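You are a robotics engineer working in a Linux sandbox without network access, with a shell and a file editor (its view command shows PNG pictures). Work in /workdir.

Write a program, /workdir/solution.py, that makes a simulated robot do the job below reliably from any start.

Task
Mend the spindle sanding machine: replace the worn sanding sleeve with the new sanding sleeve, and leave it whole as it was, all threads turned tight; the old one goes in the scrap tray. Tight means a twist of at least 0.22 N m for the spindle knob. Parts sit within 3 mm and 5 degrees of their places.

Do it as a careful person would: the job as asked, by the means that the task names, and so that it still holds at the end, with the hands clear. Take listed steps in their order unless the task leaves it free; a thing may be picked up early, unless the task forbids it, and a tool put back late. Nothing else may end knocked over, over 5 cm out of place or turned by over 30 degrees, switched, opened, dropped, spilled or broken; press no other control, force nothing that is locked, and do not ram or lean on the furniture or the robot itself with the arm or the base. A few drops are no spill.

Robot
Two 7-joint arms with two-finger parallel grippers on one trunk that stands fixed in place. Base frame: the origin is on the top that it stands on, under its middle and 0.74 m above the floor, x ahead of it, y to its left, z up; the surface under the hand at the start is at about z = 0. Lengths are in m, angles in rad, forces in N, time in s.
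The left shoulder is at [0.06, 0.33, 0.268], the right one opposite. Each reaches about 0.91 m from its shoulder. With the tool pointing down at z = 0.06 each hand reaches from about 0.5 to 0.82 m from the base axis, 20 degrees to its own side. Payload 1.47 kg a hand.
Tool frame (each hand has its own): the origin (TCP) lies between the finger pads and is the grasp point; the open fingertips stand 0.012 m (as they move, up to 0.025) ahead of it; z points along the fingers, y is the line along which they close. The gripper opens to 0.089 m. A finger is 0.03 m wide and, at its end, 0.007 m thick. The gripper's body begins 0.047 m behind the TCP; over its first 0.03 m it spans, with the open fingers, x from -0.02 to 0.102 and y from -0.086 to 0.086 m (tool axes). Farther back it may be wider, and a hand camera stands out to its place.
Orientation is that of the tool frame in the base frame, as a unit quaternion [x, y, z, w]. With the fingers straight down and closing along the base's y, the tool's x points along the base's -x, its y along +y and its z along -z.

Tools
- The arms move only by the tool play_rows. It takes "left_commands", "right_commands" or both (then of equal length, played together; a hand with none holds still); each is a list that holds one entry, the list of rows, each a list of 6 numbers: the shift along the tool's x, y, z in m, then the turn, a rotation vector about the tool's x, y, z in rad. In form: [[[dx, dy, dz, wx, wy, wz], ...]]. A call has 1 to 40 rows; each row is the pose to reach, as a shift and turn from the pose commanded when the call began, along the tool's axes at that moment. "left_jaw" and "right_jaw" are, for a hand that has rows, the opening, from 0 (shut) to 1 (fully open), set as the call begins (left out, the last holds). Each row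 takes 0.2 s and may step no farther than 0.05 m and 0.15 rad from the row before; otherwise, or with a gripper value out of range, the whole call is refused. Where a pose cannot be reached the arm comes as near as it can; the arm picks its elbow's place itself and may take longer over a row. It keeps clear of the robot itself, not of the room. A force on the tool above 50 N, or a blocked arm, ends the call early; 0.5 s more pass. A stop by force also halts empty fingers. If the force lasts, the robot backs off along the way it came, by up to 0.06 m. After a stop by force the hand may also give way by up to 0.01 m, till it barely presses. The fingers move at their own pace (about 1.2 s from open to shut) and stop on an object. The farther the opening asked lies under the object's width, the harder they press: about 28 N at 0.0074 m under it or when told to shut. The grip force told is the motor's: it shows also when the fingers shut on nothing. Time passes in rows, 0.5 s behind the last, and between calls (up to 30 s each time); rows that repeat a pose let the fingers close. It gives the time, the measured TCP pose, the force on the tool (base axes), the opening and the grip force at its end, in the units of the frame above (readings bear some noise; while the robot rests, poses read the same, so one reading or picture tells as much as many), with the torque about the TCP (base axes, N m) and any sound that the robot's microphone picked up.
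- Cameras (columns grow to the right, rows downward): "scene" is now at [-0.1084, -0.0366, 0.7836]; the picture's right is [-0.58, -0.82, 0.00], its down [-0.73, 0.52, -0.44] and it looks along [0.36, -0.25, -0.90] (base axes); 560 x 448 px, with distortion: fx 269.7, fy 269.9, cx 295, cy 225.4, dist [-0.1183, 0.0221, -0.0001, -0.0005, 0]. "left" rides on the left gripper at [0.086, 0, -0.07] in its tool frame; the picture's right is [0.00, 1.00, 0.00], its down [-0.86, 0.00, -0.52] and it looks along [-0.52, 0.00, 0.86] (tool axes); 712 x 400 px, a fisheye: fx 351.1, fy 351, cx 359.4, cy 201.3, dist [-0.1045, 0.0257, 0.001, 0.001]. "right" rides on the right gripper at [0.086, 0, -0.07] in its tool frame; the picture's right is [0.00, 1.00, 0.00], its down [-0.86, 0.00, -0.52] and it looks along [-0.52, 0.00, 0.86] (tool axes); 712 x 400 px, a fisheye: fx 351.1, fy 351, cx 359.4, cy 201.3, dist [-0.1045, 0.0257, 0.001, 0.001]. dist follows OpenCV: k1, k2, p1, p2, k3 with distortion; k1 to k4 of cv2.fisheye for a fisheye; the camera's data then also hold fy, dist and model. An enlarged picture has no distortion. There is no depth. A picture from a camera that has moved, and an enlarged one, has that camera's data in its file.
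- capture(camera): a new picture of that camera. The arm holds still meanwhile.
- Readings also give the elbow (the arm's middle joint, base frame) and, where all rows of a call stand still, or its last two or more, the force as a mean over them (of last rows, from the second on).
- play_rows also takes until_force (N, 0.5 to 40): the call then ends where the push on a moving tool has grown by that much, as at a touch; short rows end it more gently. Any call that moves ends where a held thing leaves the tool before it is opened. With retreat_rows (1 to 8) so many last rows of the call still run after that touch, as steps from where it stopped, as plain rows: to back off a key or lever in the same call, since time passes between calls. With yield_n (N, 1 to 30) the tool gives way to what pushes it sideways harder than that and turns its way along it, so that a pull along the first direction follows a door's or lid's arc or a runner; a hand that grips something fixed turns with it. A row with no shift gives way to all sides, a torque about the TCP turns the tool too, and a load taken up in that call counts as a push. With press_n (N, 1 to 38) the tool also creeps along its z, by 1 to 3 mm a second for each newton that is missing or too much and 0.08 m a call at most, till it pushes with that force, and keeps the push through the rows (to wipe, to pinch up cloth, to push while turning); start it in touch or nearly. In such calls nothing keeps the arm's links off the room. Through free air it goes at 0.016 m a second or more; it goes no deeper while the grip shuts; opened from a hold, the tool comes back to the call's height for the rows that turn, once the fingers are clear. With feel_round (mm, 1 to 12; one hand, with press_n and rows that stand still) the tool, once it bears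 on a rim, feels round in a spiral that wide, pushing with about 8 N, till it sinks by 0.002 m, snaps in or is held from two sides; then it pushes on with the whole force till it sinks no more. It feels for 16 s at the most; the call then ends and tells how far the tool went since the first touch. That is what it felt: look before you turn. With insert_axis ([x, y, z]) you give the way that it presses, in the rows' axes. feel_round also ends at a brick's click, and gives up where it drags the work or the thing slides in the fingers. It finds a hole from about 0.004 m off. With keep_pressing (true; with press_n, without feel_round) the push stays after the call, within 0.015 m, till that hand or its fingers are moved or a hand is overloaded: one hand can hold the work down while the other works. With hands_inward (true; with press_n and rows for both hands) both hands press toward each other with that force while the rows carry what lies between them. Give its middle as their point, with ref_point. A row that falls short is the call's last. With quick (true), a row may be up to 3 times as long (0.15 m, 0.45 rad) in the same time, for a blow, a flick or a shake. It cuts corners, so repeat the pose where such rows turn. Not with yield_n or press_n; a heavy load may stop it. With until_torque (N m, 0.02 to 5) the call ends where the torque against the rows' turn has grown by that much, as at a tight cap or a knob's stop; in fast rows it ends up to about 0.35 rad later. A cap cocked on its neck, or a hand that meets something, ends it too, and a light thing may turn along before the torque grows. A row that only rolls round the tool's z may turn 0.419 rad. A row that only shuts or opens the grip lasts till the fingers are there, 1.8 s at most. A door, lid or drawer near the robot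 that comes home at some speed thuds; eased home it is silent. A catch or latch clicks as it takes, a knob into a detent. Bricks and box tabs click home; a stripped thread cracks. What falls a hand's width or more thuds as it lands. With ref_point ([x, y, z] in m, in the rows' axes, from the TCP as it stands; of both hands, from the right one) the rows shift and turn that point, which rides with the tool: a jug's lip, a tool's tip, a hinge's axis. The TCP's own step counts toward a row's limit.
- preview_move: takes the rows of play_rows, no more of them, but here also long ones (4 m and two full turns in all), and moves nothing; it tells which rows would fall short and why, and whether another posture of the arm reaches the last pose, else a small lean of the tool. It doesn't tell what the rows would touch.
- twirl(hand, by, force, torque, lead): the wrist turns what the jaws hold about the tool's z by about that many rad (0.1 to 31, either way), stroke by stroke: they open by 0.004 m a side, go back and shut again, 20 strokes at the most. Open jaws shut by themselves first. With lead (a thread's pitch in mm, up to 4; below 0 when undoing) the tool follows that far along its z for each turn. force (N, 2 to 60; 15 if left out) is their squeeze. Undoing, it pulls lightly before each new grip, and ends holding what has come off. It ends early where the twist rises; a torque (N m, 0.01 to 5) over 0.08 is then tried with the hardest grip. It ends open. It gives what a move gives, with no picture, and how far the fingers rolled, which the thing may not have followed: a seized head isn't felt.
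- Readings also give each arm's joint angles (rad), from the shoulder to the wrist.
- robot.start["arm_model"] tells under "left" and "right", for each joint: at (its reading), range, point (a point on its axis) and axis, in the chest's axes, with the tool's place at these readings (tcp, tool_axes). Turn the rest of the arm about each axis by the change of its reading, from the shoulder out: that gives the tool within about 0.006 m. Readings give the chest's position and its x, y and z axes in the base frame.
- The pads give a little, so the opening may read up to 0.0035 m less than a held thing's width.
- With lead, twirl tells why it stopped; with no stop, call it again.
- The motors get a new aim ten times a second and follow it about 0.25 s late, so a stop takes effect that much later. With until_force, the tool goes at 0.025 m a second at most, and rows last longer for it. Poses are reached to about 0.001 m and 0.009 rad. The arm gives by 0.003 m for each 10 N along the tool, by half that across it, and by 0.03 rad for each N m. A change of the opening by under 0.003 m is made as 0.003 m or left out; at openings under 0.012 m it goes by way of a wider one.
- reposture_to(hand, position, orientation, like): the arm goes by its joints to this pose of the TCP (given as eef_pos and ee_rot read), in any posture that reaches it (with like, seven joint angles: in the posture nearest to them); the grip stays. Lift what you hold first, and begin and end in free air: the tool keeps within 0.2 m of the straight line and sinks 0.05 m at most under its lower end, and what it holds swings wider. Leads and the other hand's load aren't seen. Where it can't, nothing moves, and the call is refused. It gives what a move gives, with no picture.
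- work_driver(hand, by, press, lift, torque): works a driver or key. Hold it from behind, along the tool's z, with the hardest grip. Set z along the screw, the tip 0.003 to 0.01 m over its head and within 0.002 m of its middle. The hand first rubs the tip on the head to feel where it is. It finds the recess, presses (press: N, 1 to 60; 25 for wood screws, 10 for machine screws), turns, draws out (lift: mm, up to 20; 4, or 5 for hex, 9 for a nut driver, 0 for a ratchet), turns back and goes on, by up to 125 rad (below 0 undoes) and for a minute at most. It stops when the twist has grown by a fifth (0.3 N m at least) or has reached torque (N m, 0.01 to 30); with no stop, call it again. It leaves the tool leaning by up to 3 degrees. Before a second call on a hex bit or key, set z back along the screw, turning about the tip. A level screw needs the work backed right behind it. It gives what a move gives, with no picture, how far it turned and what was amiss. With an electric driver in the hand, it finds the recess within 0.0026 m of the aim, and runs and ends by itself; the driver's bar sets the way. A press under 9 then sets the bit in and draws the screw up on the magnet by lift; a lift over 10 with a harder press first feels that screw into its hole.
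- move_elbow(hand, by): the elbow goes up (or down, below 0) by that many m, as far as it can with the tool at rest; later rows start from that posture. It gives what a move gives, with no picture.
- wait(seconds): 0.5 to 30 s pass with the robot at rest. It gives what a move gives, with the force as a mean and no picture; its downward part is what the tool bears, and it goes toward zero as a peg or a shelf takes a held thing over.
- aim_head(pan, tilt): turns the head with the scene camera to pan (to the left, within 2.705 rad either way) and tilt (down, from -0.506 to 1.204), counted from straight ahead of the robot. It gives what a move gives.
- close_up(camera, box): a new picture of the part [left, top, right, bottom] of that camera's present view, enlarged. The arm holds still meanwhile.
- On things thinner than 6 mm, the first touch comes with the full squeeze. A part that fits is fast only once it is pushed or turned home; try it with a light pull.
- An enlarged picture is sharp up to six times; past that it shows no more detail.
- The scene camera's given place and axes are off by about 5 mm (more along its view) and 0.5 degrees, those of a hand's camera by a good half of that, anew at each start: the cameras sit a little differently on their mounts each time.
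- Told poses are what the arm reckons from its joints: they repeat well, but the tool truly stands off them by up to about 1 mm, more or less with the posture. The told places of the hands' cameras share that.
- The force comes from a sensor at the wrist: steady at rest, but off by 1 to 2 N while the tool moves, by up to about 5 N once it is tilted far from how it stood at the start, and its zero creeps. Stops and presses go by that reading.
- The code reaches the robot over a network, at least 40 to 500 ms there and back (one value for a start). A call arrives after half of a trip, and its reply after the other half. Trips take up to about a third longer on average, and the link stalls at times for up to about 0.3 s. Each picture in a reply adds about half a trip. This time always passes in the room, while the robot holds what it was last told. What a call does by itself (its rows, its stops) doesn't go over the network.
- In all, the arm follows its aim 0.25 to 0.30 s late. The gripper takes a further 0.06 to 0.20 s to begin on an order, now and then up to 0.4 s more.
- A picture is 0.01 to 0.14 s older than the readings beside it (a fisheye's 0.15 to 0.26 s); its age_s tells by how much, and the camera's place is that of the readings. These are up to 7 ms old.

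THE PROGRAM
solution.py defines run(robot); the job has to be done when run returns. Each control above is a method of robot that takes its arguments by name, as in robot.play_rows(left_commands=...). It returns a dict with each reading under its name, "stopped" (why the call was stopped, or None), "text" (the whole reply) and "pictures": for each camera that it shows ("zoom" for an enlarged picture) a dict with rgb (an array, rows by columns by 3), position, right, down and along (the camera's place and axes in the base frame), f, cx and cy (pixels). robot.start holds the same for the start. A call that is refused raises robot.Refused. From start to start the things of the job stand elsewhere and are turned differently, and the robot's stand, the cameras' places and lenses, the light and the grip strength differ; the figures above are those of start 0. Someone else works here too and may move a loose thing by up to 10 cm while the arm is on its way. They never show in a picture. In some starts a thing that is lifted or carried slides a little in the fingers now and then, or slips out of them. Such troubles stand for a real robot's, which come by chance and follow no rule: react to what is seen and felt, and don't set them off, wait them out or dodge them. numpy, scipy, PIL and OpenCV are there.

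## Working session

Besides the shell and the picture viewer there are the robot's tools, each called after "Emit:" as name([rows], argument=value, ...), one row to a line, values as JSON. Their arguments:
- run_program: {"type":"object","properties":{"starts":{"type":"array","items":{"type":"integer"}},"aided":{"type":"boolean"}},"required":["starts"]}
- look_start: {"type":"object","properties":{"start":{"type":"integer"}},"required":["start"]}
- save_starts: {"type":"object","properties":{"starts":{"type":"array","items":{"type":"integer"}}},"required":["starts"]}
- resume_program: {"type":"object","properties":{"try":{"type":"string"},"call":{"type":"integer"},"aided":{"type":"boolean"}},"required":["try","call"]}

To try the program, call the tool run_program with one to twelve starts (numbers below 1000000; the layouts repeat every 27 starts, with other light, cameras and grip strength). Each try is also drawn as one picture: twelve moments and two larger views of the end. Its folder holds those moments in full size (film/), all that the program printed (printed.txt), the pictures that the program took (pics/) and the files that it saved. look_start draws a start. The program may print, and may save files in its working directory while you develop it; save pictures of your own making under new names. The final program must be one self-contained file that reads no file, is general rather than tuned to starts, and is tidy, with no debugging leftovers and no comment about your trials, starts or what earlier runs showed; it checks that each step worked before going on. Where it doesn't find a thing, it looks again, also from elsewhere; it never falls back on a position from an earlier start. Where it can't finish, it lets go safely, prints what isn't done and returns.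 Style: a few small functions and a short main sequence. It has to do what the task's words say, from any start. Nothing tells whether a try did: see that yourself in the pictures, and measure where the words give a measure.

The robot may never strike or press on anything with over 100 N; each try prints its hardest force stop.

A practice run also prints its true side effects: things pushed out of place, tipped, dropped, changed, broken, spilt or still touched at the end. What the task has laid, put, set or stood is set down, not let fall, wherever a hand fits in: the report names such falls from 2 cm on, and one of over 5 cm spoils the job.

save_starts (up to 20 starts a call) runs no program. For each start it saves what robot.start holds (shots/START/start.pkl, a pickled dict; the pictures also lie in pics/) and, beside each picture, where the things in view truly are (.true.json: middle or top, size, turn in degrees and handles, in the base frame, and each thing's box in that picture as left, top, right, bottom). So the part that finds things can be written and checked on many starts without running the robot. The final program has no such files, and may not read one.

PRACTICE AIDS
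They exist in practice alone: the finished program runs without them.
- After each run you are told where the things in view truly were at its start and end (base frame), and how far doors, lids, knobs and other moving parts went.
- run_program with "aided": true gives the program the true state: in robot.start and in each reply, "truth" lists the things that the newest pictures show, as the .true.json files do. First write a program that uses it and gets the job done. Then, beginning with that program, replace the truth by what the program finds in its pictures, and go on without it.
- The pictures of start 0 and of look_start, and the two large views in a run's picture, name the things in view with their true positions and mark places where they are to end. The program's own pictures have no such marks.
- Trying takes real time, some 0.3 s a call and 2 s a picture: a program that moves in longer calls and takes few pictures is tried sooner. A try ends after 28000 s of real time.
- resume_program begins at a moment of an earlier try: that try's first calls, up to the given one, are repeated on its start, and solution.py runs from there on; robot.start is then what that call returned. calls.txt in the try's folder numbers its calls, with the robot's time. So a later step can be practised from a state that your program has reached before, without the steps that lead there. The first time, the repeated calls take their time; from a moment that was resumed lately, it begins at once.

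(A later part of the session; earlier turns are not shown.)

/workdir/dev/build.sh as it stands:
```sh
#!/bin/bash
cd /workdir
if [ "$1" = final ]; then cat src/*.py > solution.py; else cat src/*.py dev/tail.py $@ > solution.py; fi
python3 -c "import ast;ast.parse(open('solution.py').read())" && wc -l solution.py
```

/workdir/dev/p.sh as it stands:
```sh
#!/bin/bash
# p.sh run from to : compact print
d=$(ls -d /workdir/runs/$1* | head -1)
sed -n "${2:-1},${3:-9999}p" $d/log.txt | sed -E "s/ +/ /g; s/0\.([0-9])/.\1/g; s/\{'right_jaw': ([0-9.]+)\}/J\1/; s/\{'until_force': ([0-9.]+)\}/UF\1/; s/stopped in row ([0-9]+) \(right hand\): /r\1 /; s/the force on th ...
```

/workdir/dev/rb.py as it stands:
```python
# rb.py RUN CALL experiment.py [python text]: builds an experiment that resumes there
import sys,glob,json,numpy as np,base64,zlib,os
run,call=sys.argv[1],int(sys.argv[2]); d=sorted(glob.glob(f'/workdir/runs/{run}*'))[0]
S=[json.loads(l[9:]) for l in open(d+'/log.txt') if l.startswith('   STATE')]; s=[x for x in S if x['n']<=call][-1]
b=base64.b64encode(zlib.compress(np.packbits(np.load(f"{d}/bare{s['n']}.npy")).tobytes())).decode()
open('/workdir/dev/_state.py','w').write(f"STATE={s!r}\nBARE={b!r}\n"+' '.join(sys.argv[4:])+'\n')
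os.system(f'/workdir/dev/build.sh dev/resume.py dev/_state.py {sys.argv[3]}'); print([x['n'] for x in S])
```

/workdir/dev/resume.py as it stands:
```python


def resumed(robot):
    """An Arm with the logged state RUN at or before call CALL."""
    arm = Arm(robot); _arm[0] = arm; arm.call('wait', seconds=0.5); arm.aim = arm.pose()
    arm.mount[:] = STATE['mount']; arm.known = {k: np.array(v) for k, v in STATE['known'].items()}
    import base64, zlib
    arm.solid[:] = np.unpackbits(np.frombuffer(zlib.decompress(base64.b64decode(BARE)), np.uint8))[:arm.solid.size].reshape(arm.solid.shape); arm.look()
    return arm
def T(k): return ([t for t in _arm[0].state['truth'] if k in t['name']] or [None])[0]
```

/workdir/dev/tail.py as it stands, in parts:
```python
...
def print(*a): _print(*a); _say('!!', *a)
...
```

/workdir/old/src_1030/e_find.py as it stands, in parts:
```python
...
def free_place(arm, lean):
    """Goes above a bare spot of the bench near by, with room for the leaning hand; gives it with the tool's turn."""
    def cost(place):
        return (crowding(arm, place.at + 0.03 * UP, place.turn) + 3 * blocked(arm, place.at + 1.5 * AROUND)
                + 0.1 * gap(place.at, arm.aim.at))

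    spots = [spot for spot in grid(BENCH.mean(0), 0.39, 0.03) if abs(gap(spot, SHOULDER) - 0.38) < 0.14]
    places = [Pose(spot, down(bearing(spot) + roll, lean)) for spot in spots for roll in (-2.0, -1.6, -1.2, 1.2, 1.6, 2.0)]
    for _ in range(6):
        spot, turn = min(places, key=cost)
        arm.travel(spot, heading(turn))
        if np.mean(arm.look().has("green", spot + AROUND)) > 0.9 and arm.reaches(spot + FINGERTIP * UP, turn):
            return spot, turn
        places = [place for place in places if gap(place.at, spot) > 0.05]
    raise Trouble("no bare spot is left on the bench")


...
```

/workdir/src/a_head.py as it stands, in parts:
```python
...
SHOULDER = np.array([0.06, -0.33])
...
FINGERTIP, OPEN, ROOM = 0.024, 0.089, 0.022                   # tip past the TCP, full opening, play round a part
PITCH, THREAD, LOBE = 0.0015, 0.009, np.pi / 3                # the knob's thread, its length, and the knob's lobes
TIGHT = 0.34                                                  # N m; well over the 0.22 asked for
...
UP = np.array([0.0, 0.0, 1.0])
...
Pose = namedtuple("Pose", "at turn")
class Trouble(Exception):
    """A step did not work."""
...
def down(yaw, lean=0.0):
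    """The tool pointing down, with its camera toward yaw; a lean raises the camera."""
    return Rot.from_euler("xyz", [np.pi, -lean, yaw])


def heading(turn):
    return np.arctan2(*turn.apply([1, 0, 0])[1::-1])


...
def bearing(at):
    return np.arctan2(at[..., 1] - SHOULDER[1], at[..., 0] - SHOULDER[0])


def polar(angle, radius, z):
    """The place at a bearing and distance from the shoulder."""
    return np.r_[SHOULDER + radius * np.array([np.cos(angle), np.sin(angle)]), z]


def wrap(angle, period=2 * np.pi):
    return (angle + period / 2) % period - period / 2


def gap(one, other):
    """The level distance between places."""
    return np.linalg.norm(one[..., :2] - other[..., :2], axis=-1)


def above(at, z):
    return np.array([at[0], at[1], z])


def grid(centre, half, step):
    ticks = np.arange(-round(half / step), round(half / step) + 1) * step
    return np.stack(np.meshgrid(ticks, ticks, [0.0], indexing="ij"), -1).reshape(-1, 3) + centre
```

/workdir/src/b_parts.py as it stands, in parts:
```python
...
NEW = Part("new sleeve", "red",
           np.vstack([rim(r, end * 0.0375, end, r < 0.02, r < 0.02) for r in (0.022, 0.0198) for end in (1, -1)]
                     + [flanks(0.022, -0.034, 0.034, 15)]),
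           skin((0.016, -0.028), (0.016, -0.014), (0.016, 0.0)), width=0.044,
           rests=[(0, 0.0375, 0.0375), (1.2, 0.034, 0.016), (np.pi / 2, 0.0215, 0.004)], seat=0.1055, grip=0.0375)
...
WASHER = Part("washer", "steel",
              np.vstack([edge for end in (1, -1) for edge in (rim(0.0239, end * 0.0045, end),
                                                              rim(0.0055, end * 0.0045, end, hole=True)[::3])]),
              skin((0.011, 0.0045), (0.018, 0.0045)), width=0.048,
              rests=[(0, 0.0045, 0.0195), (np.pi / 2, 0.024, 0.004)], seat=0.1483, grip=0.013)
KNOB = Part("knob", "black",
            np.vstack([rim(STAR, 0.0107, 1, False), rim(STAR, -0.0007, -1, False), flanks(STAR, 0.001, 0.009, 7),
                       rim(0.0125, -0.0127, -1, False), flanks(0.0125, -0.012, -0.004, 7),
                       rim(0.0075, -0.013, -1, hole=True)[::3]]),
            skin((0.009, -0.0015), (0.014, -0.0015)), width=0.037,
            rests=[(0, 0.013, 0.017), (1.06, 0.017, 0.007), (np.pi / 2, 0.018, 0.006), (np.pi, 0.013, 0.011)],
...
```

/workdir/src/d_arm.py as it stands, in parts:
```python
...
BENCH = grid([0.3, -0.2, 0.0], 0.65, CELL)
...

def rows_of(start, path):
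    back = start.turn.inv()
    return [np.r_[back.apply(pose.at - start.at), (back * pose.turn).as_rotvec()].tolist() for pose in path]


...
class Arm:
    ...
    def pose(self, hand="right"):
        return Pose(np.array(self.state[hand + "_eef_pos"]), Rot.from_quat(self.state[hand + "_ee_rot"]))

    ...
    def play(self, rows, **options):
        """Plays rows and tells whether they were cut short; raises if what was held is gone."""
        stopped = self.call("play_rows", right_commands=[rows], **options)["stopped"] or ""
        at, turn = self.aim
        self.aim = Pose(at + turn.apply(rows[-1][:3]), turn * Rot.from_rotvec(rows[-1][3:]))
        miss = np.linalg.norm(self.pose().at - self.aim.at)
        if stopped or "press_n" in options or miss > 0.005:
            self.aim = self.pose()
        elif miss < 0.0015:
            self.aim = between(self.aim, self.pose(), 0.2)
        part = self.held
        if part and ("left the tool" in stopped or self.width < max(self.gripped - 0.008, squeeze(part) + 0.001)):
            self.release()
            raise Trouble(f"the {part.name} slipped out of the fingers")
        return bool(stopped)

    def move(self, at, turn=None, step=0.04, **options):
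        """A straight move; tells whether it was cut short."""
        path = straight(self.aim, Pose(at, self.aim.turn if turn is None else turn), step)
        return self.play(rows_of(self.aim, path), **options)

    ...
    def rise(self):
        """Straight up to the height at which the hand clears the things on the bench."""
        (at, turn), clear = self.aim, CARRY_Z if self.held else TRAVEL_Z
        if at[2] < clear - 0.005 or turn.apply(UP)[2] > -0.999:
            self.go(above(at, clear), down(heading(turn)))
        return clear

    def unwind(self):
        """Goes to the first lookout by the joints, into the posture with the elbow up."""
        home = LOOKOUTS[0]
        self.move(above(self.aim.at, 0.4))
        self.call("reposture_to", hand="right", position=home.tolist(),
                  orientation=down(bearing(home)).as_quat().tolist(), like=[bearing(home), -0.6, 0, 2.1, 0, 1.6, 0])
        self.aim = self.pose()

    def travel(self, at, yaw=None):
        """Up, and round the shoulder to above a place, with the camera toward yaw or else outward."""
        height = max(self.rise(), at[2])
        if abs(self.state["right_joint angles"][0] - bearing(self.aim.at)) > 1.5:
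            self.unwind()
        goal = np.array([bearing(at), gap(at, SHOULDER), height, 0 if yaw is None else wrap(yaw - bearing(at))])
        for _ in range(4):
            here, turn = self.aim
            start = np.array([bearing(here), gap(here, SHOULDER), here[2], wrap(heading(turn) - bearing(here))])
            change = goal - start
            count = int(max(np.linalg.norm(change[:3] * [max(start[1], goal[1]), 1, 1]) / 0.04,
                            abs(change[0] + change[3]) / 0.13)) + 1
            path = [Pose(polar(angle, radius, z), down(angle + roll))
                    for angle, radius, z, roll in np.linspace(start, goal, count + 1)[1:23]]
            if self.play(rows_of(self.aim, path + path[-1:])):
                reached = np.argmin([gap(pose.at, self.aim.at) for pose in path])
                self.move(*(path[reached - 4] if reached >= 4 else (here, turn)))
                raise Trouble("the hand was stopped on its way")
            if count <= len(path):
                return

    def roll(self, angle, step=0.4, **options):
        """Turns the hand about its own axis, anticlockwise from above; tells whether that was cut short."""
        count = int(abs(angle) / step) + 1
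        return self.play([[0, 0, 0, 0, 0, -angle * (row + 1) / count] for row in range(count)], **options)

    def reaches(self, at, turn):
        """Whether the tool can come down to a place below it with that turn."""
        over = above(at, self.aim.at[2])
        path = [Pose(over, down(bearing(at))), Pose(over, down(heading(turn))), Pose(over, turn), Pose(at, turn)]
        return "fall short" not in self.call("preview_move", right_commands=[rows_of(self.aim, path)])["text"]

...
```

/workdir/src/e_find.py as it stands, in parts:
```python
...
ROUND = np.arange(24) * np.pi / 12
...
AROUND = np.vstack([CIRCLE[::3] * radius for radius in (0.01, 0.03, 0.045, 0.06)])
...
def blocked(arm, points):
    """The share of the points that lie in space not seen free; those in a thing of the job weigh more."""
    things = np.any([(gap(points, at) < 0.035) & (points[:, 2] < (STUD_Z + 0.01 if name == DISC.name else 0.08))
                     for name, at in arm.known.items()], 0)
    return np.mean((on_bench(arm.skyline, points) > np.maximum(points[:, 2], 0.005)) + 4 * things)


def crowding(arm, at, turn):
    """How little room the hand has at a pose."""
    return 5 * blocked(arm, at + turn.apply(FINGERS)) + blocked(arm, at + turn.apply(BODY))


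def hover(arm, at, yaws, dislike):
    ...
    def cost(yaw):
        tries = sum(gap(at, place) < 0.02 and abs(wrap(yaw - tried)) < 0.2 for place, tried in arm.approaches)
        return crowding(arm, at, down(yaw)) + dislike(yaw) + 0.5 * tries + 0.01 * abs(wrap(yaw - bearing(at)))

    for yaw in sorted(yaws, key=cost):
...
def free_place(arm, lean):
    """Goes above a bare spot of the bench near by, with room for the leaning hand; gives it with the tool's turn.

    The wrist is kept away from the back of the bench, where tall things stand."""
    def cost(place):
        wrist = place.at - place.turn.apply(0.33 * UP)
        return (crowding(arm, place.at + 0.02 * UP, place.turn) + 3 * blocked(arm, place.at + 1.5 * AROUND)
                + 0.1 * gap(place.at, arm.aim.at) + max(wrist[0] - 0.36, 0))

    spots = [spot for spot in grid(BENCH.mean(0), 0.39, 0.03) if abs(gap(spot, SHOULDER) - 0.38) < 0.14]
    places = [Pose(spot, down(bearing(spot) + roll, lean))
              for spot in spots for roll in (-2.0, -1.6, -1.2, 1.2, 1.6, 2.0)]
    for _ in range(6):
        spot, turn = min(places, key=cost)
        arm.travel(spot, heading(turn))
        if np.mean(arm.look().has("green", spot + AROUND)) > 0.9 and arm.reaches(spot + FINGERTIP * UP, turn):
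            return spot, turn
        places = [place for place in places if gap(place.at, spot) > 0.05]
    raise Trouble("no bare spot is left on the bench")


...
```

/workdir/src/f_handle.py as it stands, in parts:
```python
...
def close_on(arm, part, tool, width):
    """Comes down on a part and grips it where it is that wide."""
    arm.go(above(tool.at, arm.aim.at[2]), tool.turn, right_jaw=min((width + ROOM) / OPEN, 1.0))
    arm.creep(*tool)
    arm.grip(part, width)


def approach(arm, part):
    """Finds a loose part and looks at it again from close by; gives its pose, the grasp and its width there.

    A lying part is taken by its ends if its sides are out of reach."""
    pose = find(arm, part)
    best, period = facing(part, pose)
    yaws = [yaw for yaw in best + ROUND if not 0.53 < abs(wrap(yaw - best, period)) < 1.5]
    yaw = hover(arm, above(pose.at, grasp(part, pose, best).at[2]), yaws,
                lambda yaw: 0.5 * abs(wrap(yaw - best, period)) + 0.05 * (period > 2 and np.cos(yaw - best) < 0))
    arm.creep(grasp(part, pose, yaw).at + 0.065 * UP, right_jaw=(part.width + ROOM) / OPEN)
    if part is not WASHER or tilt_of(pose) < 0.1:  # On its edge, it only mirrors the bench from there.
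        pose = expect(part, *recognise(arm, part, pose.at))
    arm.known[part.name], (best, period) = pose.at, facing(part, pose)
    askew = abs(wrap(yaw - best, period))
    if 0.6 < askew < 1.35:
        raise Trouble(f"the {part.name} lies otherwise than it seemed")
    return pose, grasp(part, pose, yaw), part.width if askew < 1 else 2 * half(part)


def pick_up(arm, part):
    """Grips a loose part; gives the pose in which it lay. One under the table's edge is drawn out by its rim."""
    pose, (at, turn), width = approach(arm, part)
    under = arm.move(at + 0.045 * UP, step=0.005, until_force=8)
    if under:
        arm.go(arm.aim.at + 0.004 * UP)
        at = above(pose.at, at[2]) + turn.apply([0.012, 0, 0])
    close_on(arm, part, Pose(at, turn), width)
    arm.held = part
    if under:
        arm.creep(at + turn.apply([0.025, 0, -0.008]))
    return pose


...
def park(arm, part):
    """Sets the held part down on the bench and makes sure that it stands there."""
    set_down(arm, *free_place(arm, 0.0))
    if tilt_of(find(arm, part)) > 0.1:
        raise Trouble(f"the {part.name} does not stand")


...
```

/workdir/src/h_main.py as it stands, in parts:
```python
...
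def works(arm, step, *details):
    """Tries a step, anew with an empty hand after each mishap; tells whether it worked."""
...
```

```bash
cd /workdir; cp -r src old/src_1200; python3 - <<'E'
import re
def sub(f,a,b):
    s=open(f).read(); assert s.count(a)==1,(f,a,s.count(a)); open(f,'w').write(s.replace(a,b))
sub('src/e_find.py','''    """Goes above a bare spot of the bench near by, with room for the leaning hand; gives it with the tool's turn.

    The wrist is kept away from the back of the bench, where tall things stand."""
    def cost(place):
        wrist = place.at - place.turn.apply(0.33 * UP)
        return (crowding(arm, place.at + 0.02 * UP, place.turn) + 3 * blocked(arm, place.at + 1.5 * AROUND)
                + 0.1 * gap(place.at, arm.aim.at) + max(wrist[0] - 0.36, 0))

    spots = [spot for spot in grid(BENCH.mean(0), 0.39, 0.03) if abs(gap(spot, SHOULDER) - 0.38) < 0.14]
''','''    """Goes above a bare spot of the bench near by, with room for the leaning hand; gives it with the tool's turn."""
    def cost(place):
        return (crowding(arm, place.at + 0.02 * UP, place.turn) + 3 * blocked(arm, place.at + 1.5 * AROUND)
                + 0.1 * gap(place.at, arm.aim.at))

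    spots = grid(BENCH.mean(0), 0.39, 0.03)
    spots = spots[(np.abs(gap(spots, SHOULDER) - 0.38) < 0.14) & (np.abs(bearing(spots) + 0.1) < 1.45)]
''')
sub('src/e_find.py','''        return crowding(arm, at, down(yaw)) + dislike(yaw) + 0.5 * tries + 0.01 * abs(wrap(yaw - bearing(at)))
''','''        tight = np.mean([crowding(arm, at + down(yaw).apply([out, 0, 0]), down(yaw)) for out in (0, BY_RIM)])
        return tight + dislike(yaw) + 0.5 * tries + 0.01 * abs(wrap(yaw - bearing(at)))
''')
sub('src/a_head.py','''PITCH, THREAD''','''BY_RIM = 0.012                                                # how far off its middle a part can still be gripped
PITCH, THREAD''')
sub('src/f_handle.py','turn.apply([0.012, 0, 0])','turn.apply([BY_RIM, 0, 0])')
sub('src/f_handle.py','right_jaw=min((width + ROOM) / OPEN, 1.0))','right_jaw=min((max(width, part.width) + ROOM) / OPEN, 1.0))')
sub('src/f_handle.py','''    yaws = [yaw for yaw in best + ROUND if not 0.53 < abs(wrap(yaw - best, period)) < 1.5]
''','''    yaws = [yaw for yaw in best + ROUND if part is KNOB or not 0.53 < abs(wrap(yaw - best, period)) < 1.5]
''')
sub('src/f_handle.py','''    if 0.6 < askew < 1.35:
''','''    if part is not KNOB and 0.6 < askew < 1.35:
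''')
sub('src/f_handle.py','part.width if askew < 1 else','part.width if askew < 0.6 else')
sub('src/d_arm.py','''def rows_of(start, path):''','''def off(one, other):
    """How far apart two poses are, in place or, at 0.05 m for each radian, in turn."""
    return max(np.linalg.norm(one.at - other.at), 0.05 * (one.turn * other.turn.inv()).magnitude())


def stance(pose):
    """The bearing and distance from the shoulder, the height, and the roll from facing outward."""
    at, turn = pose
    return np.array([bearing(at), gap(at, SHOULDER), at[2], wrap(heading(turn) - bearing(at))])


def rows_of(start, path):''')
sub('src/d_arm.py','miss = np.linalg.norm(self.pose().at - self.aim.at)','miss = off(self.pose(), self.aim)')
s=open('src/d_arm.py').read()
a=s.index('    def travel('); b=s.index('    def roll(')
s=s[:a]+'''    def sweep(self, goal):
        """Round the shoulder to a stance; tells whether the hand got there, and backs off if it meets something."""
        start, here = stance(self.aim), self.aim
        change = goal - start
        count = int(max(np.linalg.norm(change[:3] * [max(start[1], goal[1]), 1, 1]) / 0.04,
                        abs(change[0] + change[3]) / 0.13)) + 1
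        path = [Pose(polar(angle, radius, z), down(angle + roll))
                for angle, radius, z, roll in np.linspace(start, goal, count + 1)[1:23]]
        if self.play(rows_of(here, path + path[-1:])):
            reached = np.argmin([gap(pose.at, self.aim.at) for pose in path])
            self.move(*(path[reached - 4] if reached >= 4 else here))
            raise Trouble("the hand was stopped on its way")
        return off(self.aim, path[-1]) < 0.025 and (count == len(path) or self.sweep(goal))

    def travel(self, at, yaw=None):
        """Up, and over to above a place, with the camera toward yaw or else outward."""
        goal = stance(Pose(above(at, max(self.rise(), at[2])), down(bearing(at) if yaw is None else yaw)))
        if abs(self.state["right_joint angles"][0] - bearing(self.aim.at)) > 1.5 or not self.sweep(goal):
            self.unwind()
            self.sweep(goal)

'''+s[b:]
open('src/d_arm.py','w').write(s)
sub('src/d_arm.py','''        over = above(at, self.aim.at[2])
        path = [Pose(over, down(bearing(at))), Pose(over, down(heading(turn))), Pose(over, turn), Pose(at, turn)]
''','''        over = Pose(above(at, self.aim.at[2]), down(heading(turn)))
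        half_way = down(bearing(at) + (stance(self.aim)[3] + stance(over)[3]) / 2)
        path = [Pose(over.at, half_way), over, Pose(over.at, turn), Pose(at, turn)]
''')
E
awk 'length>120' src/*.py; dev/build.sh; cat dev/x9.py dev/x8.py; grep -n "STATE\|^==" runs/058_start45/log.txt | cut -c1-60 | sed -n 1,40p
```

```text
1086 solution.py
def run(robot):
    arm = resumed(robot); rng = np.random.default_rng(1); home = {}
    for part in PARTS_:
        key = part.name.split()[0]; out = []
        for _ in range(N):
            try:
                arm.travel(arm.known[part.name]); arm.look(); t = T(key)
                if t['tilt'] not in (0, 180) or (part is not WASHER and t['tilt']): out.append('lying'); break
                at = np.array(t['centre']); home.setdefault(key, at); pose = Pose(at, spin(np.radians(t['yaw']) + (np.pi / 6 if part is KNOB else 0)))
                if part is KNOB: pose = recognise(arm, part, at)[1]
                yaw = flats(pose, 0) if part is KNOB else bearing(at) + rng.uniform(-.5, .5)
                tool = grasp(part, pose, yaw); arm.go(tool.at + 0.03 * UP, tool.turn, right_jaw=opening(part) / 0.089); arm.creep(*tool); arm.grip(part); arm.held = part; w = arm.width
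                arm.travel(home[key] + [-0.08, 0.1, 0]); arm.travel(home[key]); arm.look(); p = arm.pose()
                out.append(f"{w*1e3:.1f}>{arm.width*1e3:.1f}:{p.turn.inv().apply(T(key)['centre'] - p.at)[2] * 1e3 - (tool.at[2] - at[2]) * 1e3:.0f}")
                arm.go(above(home[key], 0.06 + part.grip)); set_down(arm, above(home[key], 0), arm.aim.turn)
            except Trouble as e:
                out.append(f"{w*1e3:.1f}>SLIP" if 'slipped' in str(e) else str(e)); let_go(arm)
                arm.look(); t = T(key)
                if t: arm.known[part.name] = np.array(t['centre'])
        print(key, ' '.join(out))
def turned():
    _arm[0].look(); return [(t['name'][:9], t['yaw']) for t in _arm[0].state['truth'] if 'machine' in t['name'] or 'knob' in t['name']]
def run(robot):
    arm = resumed(robot); at = above(arm.aim.at, KNOB.seat + KNOB.grip)
    regrip(arm, at, 0.5); arm.move(at - PRESS * UP, step=0.001)
    print(turned(), arm.state['right_force'])
    closed, twists = arm.width, [0.0, 0.0]
    for _ in range(12):
        arm.roll(-0.065)
        T = [arm.call("wait", seconds=0.5)["right_torque"][2] for _ in range(8)]; twists.append(np.mean(T))
        print(round(np.mean(T), 2), round(np.std(T), 2), arm.width, arm.state['right_mean force'], turned())
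        if np.mean(twists[-3:]) > (0.24 if arm.width > closed + 0.0008 else TIGHT): break
    arm.release(0.06); arm.rise()
4:== calibrate  t=8.0
43:== fetch knob t=42.8
44:   STATE {"n": 25, "mount": [0.00012415644934079777, -0.0
52:== unscrew  t=57.4
128:== park knob t=180.5
136:== let_go  t=186.8
139:== fetch knob t=189.3
140:   STATE {"n": 106, "mount": [0.00012415644934079777, -0
141:== pick_up knob t=189.3
163:== stand_up knob t=231.8
173:== pick_up knob t=255.2
189:== stand_up knob t=288.9
199:== pick_up knob t=314.6
215:== park knob t=347.6
230:== fetch washer t=378.1
231:   STATE {"n": 180, "mount": [0.00012415644934079777, -0
243:== park washer t=397.0
251:== let_go  t=402.4
254:== fetch washer t=405.0
255:   STATE {"n": 195, "mount": [0.00012415644934079777, -0
256:== pick_up washer t=405.0
277:== park washer t=432.3
303:== let_go  t=454.9
328:== let_go  t=475.4
334:== let_go  t=479.0
340:== let_go  t=482.0
346:== let_go  t=485.0
352:== let_go  t=488.0
358:== let_go  t=491.0
364:== let_go  t=494.0
370:== let_go  t=497.0
376:== let_go  t=499.9
```

```bash
cd /workdir; cat > dev/x11.py <<'E'

def run(robot):
    arm = resumed(robot); arm.held = WASHER; arm.gripped = arm.width
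    try: park(arm, WASHER)
    except Trouble as e: print('trouble', e)
    print('done', T('washer'))
E
python3 dev/rb.py 058_start45 218 dev/x11.py
```

```text
1105 solution.py
[25, 106, 180, 195]
```

Emit:
resume_program(try="058_start45", call=218, aided=true)

```text
start 45: the program ran to its end; ended at 474 s after 17 calls; force stops 0; side effects: none; picture: runs/059_start45/film.png
truly, at the start (base frame, m): new sanding sleeve middle [0.059, 0.105, 0.038], turned -41.0 degrees; drum washer middle [0.166, -0.11, 0.149], turned -45.0 degrees; spindle knob middle [0.166, -0.11, 0.166], turned -45.0 degrees; worn sanding sleeve middle [0.166, -0.11, 0.106], turned -45.0 degrees; sleeve tray top [0.389, -0.354, 0.004], turned -43.0 degrees; scrap tray middle [0.389, -0.354, 0.015], turned -43.0 degrees; sander leaflet middle [0.394, 0.065, 0.133], turned -31.0 degrees
truly, at the end (base frame, m): new sanding sleeve middle [0.059, 0.105, 0.038], turned -41.0 degrees; drum washer middle [0.39, -0.17, 0.005], turned 101.0 degrees; spindle knob middle [0.27, -0.47, 0.013], turned 62.0 degrees; worn sanding sleeve middle [0.166, -0.11, 0.106], turned -45.0 degrees; sleeve tray top [0.399, -0.361, 0.004], turned -45.0 degrees; sander leaflet middle [0.394, 0.071, 0.133], turned -31.0 degrees; spindle sanding machine middle [0.167, -0.109, 0.085], turned -45.0 degrees; scrap tray middle [0.399, -0.361, 0.015], turned -45.0 degrees
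done {'name': 'drum washer', 'centre': [0.39, -0.17, 0.005], 'size': [0.048, 0.048, 0.009], 'yaw': 101.0, 'tilt': 0, 'foot_top_z': [0.0, 0.009]}
```

```bash
cd /workdir; W=200 dev/p.sh 059_start45 1 30; cat > dev/x12.py <<'E'

def run(robot):
    arm = resumed(robot); arm.known['new sleeve'] = np.array([0.07, 0.135, 0.03]); print(works(arm, shift, NEW, fit), T('new'))
E
python3 dev/rb.py 058_start38 364 dev/x12.py
```

```text
 #1 wait0 {'seconds': .5} t=443.2 p=[ .0173 -.0627 .2595] yaw=2.822 z=[-.004 -.001] F=[.0, .7, .2] T=.02 w=.0465 q=[-.5, -.8, .4] e=.51 
 #2 capture new [.059, .105, .038]/0 drum[.017, -.063, .24]/0 spin[.27, -.47, .013]/0 worn[.166, -.11, .106]/0
== park washer t=443.2
 #3 play23 t=444.9 p=[ .0173 -.0627 .2596] yaw=2.822 z=[-.004 -.001] F=[-.1, .9, .3] T=.02 w=.0465 q=[-.5, -.8, .4] e=.51 ["right hand out of reach, approached as far as the arm can: row 1 (row 1: the
 #4 play5 t=445.8 p=[ .0173 -.0632 .2717] yaw=2.822 z=[-.004 -.001] F=[.0, .8, .0] T=.02 w=.0465 q=[-.5, -.8, .4] e=.51 ["right hand out of reach, approached as far as the arm can: row 1 (row 1: the a
 #5 repo0 {'hand': 'right'} t=448.4 p=[ .3318 -.2612 .3797] yaw=.247 z=[-.002 .002] F=[-.1, .9, .4] T=.02 w=.0465 q=[-.1, -.6, .0] e=.53 
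 #6 play12 t=451.5 p=[ .3893 -.1691 .2603] yaw=-1.146 z=[ .002 -.004] F=[.0, .6, .3] T=.03 w=.0465 q=[-.6, -.4, .5] e=.56 
 #7 capture HELD [-.3 .2 6.3]/0 new [.059, .105, .038]/0 drum[.389, -.169, .241]/0 spin[.27, -.47, .013]/0 worn[.166, -.11, .106]/0
 #8 preview every row is in reach
 #9 play2 t=453.2 p=[ .3892 -.1692 .2605] yaw=-1.145 z=[ .002 -.004] F=[.1, .6, .6] T=.02 w=.0465 q=[-.6, -.4, .5] e=.56 
 #10 play40 UF8 t=462.6 p=[ .39 -.1699 .0426] yaw=-1.145 z=[ .002 -.004] F=[.1, .9, .2] T=.02 w=.0465 q=[-.6, .1, .6] e=.56 
 #11 play17 UF4 t=465.7 p=[ .3899 -.17 .0242] yaw=-1.145 z=[-0. -.004] F=[.1, .5, 1.5] T=.03 w=.0465 q=[-.6, .1, .6] e=.55 STOP r12 force
 #12 play1 J.77 t=467.0 p=[ .3898 -.17 .0241] yaw=-1.145 z=[-0. -.004] F=[.1, .7, .9] T=.03 w=.0688 q=[-.6, .1, .6] e=.55 
 #13 play5 t=468.7 p=[ .3896 -.1699 .0942] yaw=-1.145 z=[-0. -.004] F=[-.2, .7, .8] T=.02 w=.0688 q=[-.6, -.1, .6] e=.56 
 #14 play7 t=47.8 p=[ .3891 -.1711 .3005] yaw=-1.143 z=[.001 .002] F=[.0, .8, .6] T=.01 w=.0688 q=[-.5, -.4, .4] e=.55 
 #15 play8 t=473.1 p=[ .3896 -.1709 .2995] yaw=-.352 z=[-.002 0. ] F=[.2, 1.0, .7] T=.02 w=.0688 q=[-.4, -.4, .3] e=.56 
 #16 capture new [.059, .105, .038]/0 drum[.39, -.17, .005]/0 spin[.27, -.47, .013]/0 worn[.166, -.11, .106]/0
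 #17 close_up 
 * examine washer .90 [ .3893 -.1709 .0045] tilt=0 hd=.00 (.8s)
!! done {'name': 'drum washer', 'centre': [.39, -.17, .005], 'size': [.048, .048, .009], 'yaw': 101.0, 'tilt': 0, 'foot_top_z': [.0, .009]}
1102 solution.py
[25, 106, 155, 180, 195, 211, 227, 248, 273, 288, 318, 338, 388, 412, 436, 460]
```

Emit:
resume_program(try="058_start38", call=364, aided=true)

```text
start 38: the program ran to its end; ended at 912 s after 30 calls; force stops 0; side effects: sleeve worn was dropped, not set down; picture: runs/060_start38/film.png
truly, at the start (base frame, m): new sanding sleeve middle [0.14, 0.176, 0.038], turned 179.0 degrees; drum washer middle [0.24, -0.195, 0.149], turned -90.0 degrees; spindle knob middle [0.24, -0.195, 0.166], turned -90.0 degrees; worn sanding sleeve middle [0.24, -0.195, 0.106], turned -90.0 degrees; sleeve tray top [0.225, -0.525, 0.004], turned -88.0 degrees; sander leaflet middle [0.503, -0.23, 0.133], turned -77.0 degrees; spindle sanding machine middle [0.241, -0.195, 0.085], turned -90.0 degrees
truly, at the end (base frame, m): new sanding sleeve middle [0.24, -0.196, 0.106], turned -98.0 degrees; drum washer middle [0.391, -0.53, 0.005], turned 81.0 degrees; spindle knob middle [0.39, 0.071, 0.013], turned 29.0 degrees; worn sanding sleeve middle [0.232, -0.518, 0.025], turned -45.0 degrees; sleeve tray top [0.225, -0.525, 0.004], turned -88.0 degrees; spindle sanding machine middle [0.242, -0.195, 0.085], turned -90.0 degrees; sander leaflet middle [0.503, -0.23, 0.133], turned -77.0 degrees; scrap tray middle [0.225, -0.525, 0.015], turned -88.0 degrees
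True {'name': 'new sanding sleeve', 'centre': [0.24, -0.196, 0.106], 'size': [0.044, 0.044, 0.075], 'yaw': -98.0, 'tilt': 0, 'foot_top_z': [0.068, 0.143]}
```

```bash
cd /workdir; W=150 dev/p.sh 060_start38 1 24; grep -n "^!!\|STATE" runs/058_start31/log.txt | cut -c1-100 | head -8; cat > dev/x13.py <<'E'

def run(robot):
    arm = resumed(robot); print(works(arm, shift, KNOB, park), T('knob'))
E
python3 dev/rb.py 058_start31 $(grep STATE runs/058_start31/log.txt | sed -n 2p | sed -E 's/.*"n": ([0-9]+).*/\1/') dev/x13.py
```

```text
 #1 wait0 {'seconds': .5} t=85.9 p=[.1208 .1581 .3 ] yaw=-2.704 z=[-.003 -.005] F=[.6, -.1, -.5] T=.02 w=.0628 q=[1.0, .1, -1.0] e=.56 
 #2 capture new [.072, .136, .038]/0 drum[.391, -.53, .005]/0 spin[.39, .071, .013]/0 worn[.232, -.518, .025]/90
== fetch new sleeve t=85.9
 STATE {"n": 2, "mount": [.0015980744089298588, .001434490466802238, .0005007146192928234, .0019480989266943936, .006720901038002146], "known": {"mach
== pick_up new sleeve t=85.9
 #3 play17 t=854.1 p=[.0899 .1442 .2999] yaw=2.338 z=[.002 .006] F=[.4, -.2, -.4] T=.01 w=.0628 q=[.9, -.0, -.9] e=.56 ['right hand out of reach, appr
 #4 play4 t=855.7 p=[.0894 .1445 .4 ] yaw=2.338 z=[.002 .006] F=[.5, -.2, -.5] T=.01 w=.0628 q=[.9, .0, -.9] e=.56 
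 #5 repo0 {'hand': 'right'} t=859.0 p=[ .331 -.2607 .3801] yaw=.251 z=[-.002 -.002] F=[.3, .2, -.2] T=.01 w=.0628 q=[-.1, -.6, .0] e=.53 
 #6 play17 t=863.3 p=[.0704 .1349 .3001] yaw=1.551 z=[.003 .003] F=[.5, -.3, -.3] T=.02 w=.0628 q=[-.8, -.1, .8] e=.56 
 #7 capture new [.072, .136, .038]/0 drum[.391, -.53, .005]/0 spin[.39, .071, .013]/0 worn[.232, -.518, .025]/90
 #8 close_up 
 * examine new sleeve .88 [.0722 .1354 .0375] tilt=0 hd=.04 (2.4s)
 #9 preview every row is in reach
 #10 play3 t=867.8 p=[.0723 .1354 .3001] yaw=1.348 z=[.003 .002] F=[.6, -.3, -.3] T=.01 w=.0628 q=[-.8, -.1, .8] e=.56 
 #11 play34 {'until_force': 8, 'right_jaw': .74} t=875.3 p=[.0728 .1359 .1398] yaw=1.350 z=[.004 .001] F=[.6, -.5, -.2] T=.01 w=.0655 q=[-.8, .1, .8] 
 #12 capture new [.072, .136, .038]/0 drum[.391, -.53, .005]/0 spin[.39, .071, .013]/0 worn[.232, -.518, .025]/90
 #13 close_up 
 * examine new sleeve .87 [.0719 .1349 .0375] tilt=0 hd=.23 (4.5s)
 #14 play5 UF8 t=882.0 p=[.0728 .1351 .1201] yaw=1.350 z=[.004 .001] F=[.7, .1, -.2] T=.01 w=.0655 q=[-.8, .2, .8] e=.55 
 #15 play2 J.74 t=883.1 p=[.0728 .1353 .1204] yaw=1.350 z=[.003 .002] F=[.8, .1, -.3] T=.01 w=.0655 q=[-.8, .2, .8] e=.55 
 #16 play11 UF8 t=886.0 p=[.0716 .135 .0751] yaw=1.355 z=[.004 .001] F=[.4, -.3, -.3] T=.01 w=.0655 q=[-.7, .3, .7] e=.54 
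 #17 play1 J.43 t=887.9 p=[.0717 .1351 .0755] yaw=1.355 z=[.003 .003] F=[.5, -.2, .0] T=.01 w=.0423 q=[-.7, .3, .7] e=.54 
== fit new sleeve t=887.9
 #18 play6 t=889.7 p=[.0722 .1356 .2608] yaw=1.355 z=[.003 .003] F=[.7, -.1, -.5] T=.01 w=.0423 q=[-.8, -.1, .8] e=.56 
44:   STATE {"n": 25, "mount": [-0.0014017269003245545, 0.0017204470606141374, 0.0006156874353372256
134:!! DROP knob #104 [0.3  0.03 0.26] -> ([0.289, -0.068, 0.018], 90)
135:!! Mishap: dropped.
140:   STATE {"n": 106, "mount": [-0.0014017269003245545, 0.0017204470606141374, 0.00061568743533722
162:!!  - the hand did not get through to its place.
167:   STATE {"n": 124, "mount": [-0.0014017269003245545, 0.0017204470606141374, 0.00061568743533722
183:!!  - the hand did not get through to its place.
188:   STATE {"n": 138, "mount": [-0.0014017269003245545, 0.0017204470606141374, 0.00061568743533722
1102 solution.py
[25, 106, 124, 138, 152, 166]
```

Emit:
resume_program(try="058_start31", call=106, aided=true)

```text
start 31: the program ran to its end; ended at 446 s after 117 calls; force stops 0; side effects: none; picture: runs/061_start31/film.png
truly, at the start (base frame, m): new sanding sleeve middle [0.098, -0.057, 0.038], turned -150.0 degrees; drum washer middle [0.29, -0.195, 0.149], turned -90.0 degrees; spindle knob middle [0.29, -0.195, 0.166], turned -90.0 degrees; worn sanding sleeve middle [0.29, -0.195, 0.106], turned -90.0 degrees; sleeve tray top [0.275, -0.525, 0.004], turned -88.0 degrees; sander leaflet middle [0.521, -0.156, 0.133], turned -92.0 degrees; scrap tray middle [0.275, -0.525, 0.015], turned -88.0 degrees; spindle sanding machine middle [0.291, -0.195, 0.085], turned -90.0 degrees
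truly, at the end (base frame, m): new sanding sleeve middle [0.098, -0.057, 0.038], turned -150.0 degrees; drum washer middle [0.289, -0.211, 0.149], turned -90.0 degrees; spindle knob middle [0.27, 0.13, 0.013], turned 4.0 degrees; worn sanding sleeve middle [0.289, -0.211, 0.106], turned -90.0 degrees; sleeve tray top [0.275, -0.525, 0.004], turned -88.0 degrees; smooth mallet cheek middle [0.26, 0.277, 0.01], turned -93.0 degrees; mallet core block middle [0.398, 0.282, 0.01], turned -96.0 degrees; spindle sanding machine middle [0.291, -0.211, 0.085], turned -90.0 degrees; sander leaflet middle [0.521, -0.156, 0.133], turned -92.0 degrees
Mishap: the fingers missed the knob.
True {'name': 'spindle knob', 'centre': [0.27, 0.13, 0.013], 'size': [0.037, 0.042, 0.026], 'yaw': 4.0, 'tilt': 0, 'foot_top_z': [0.0, 0.026]}
```

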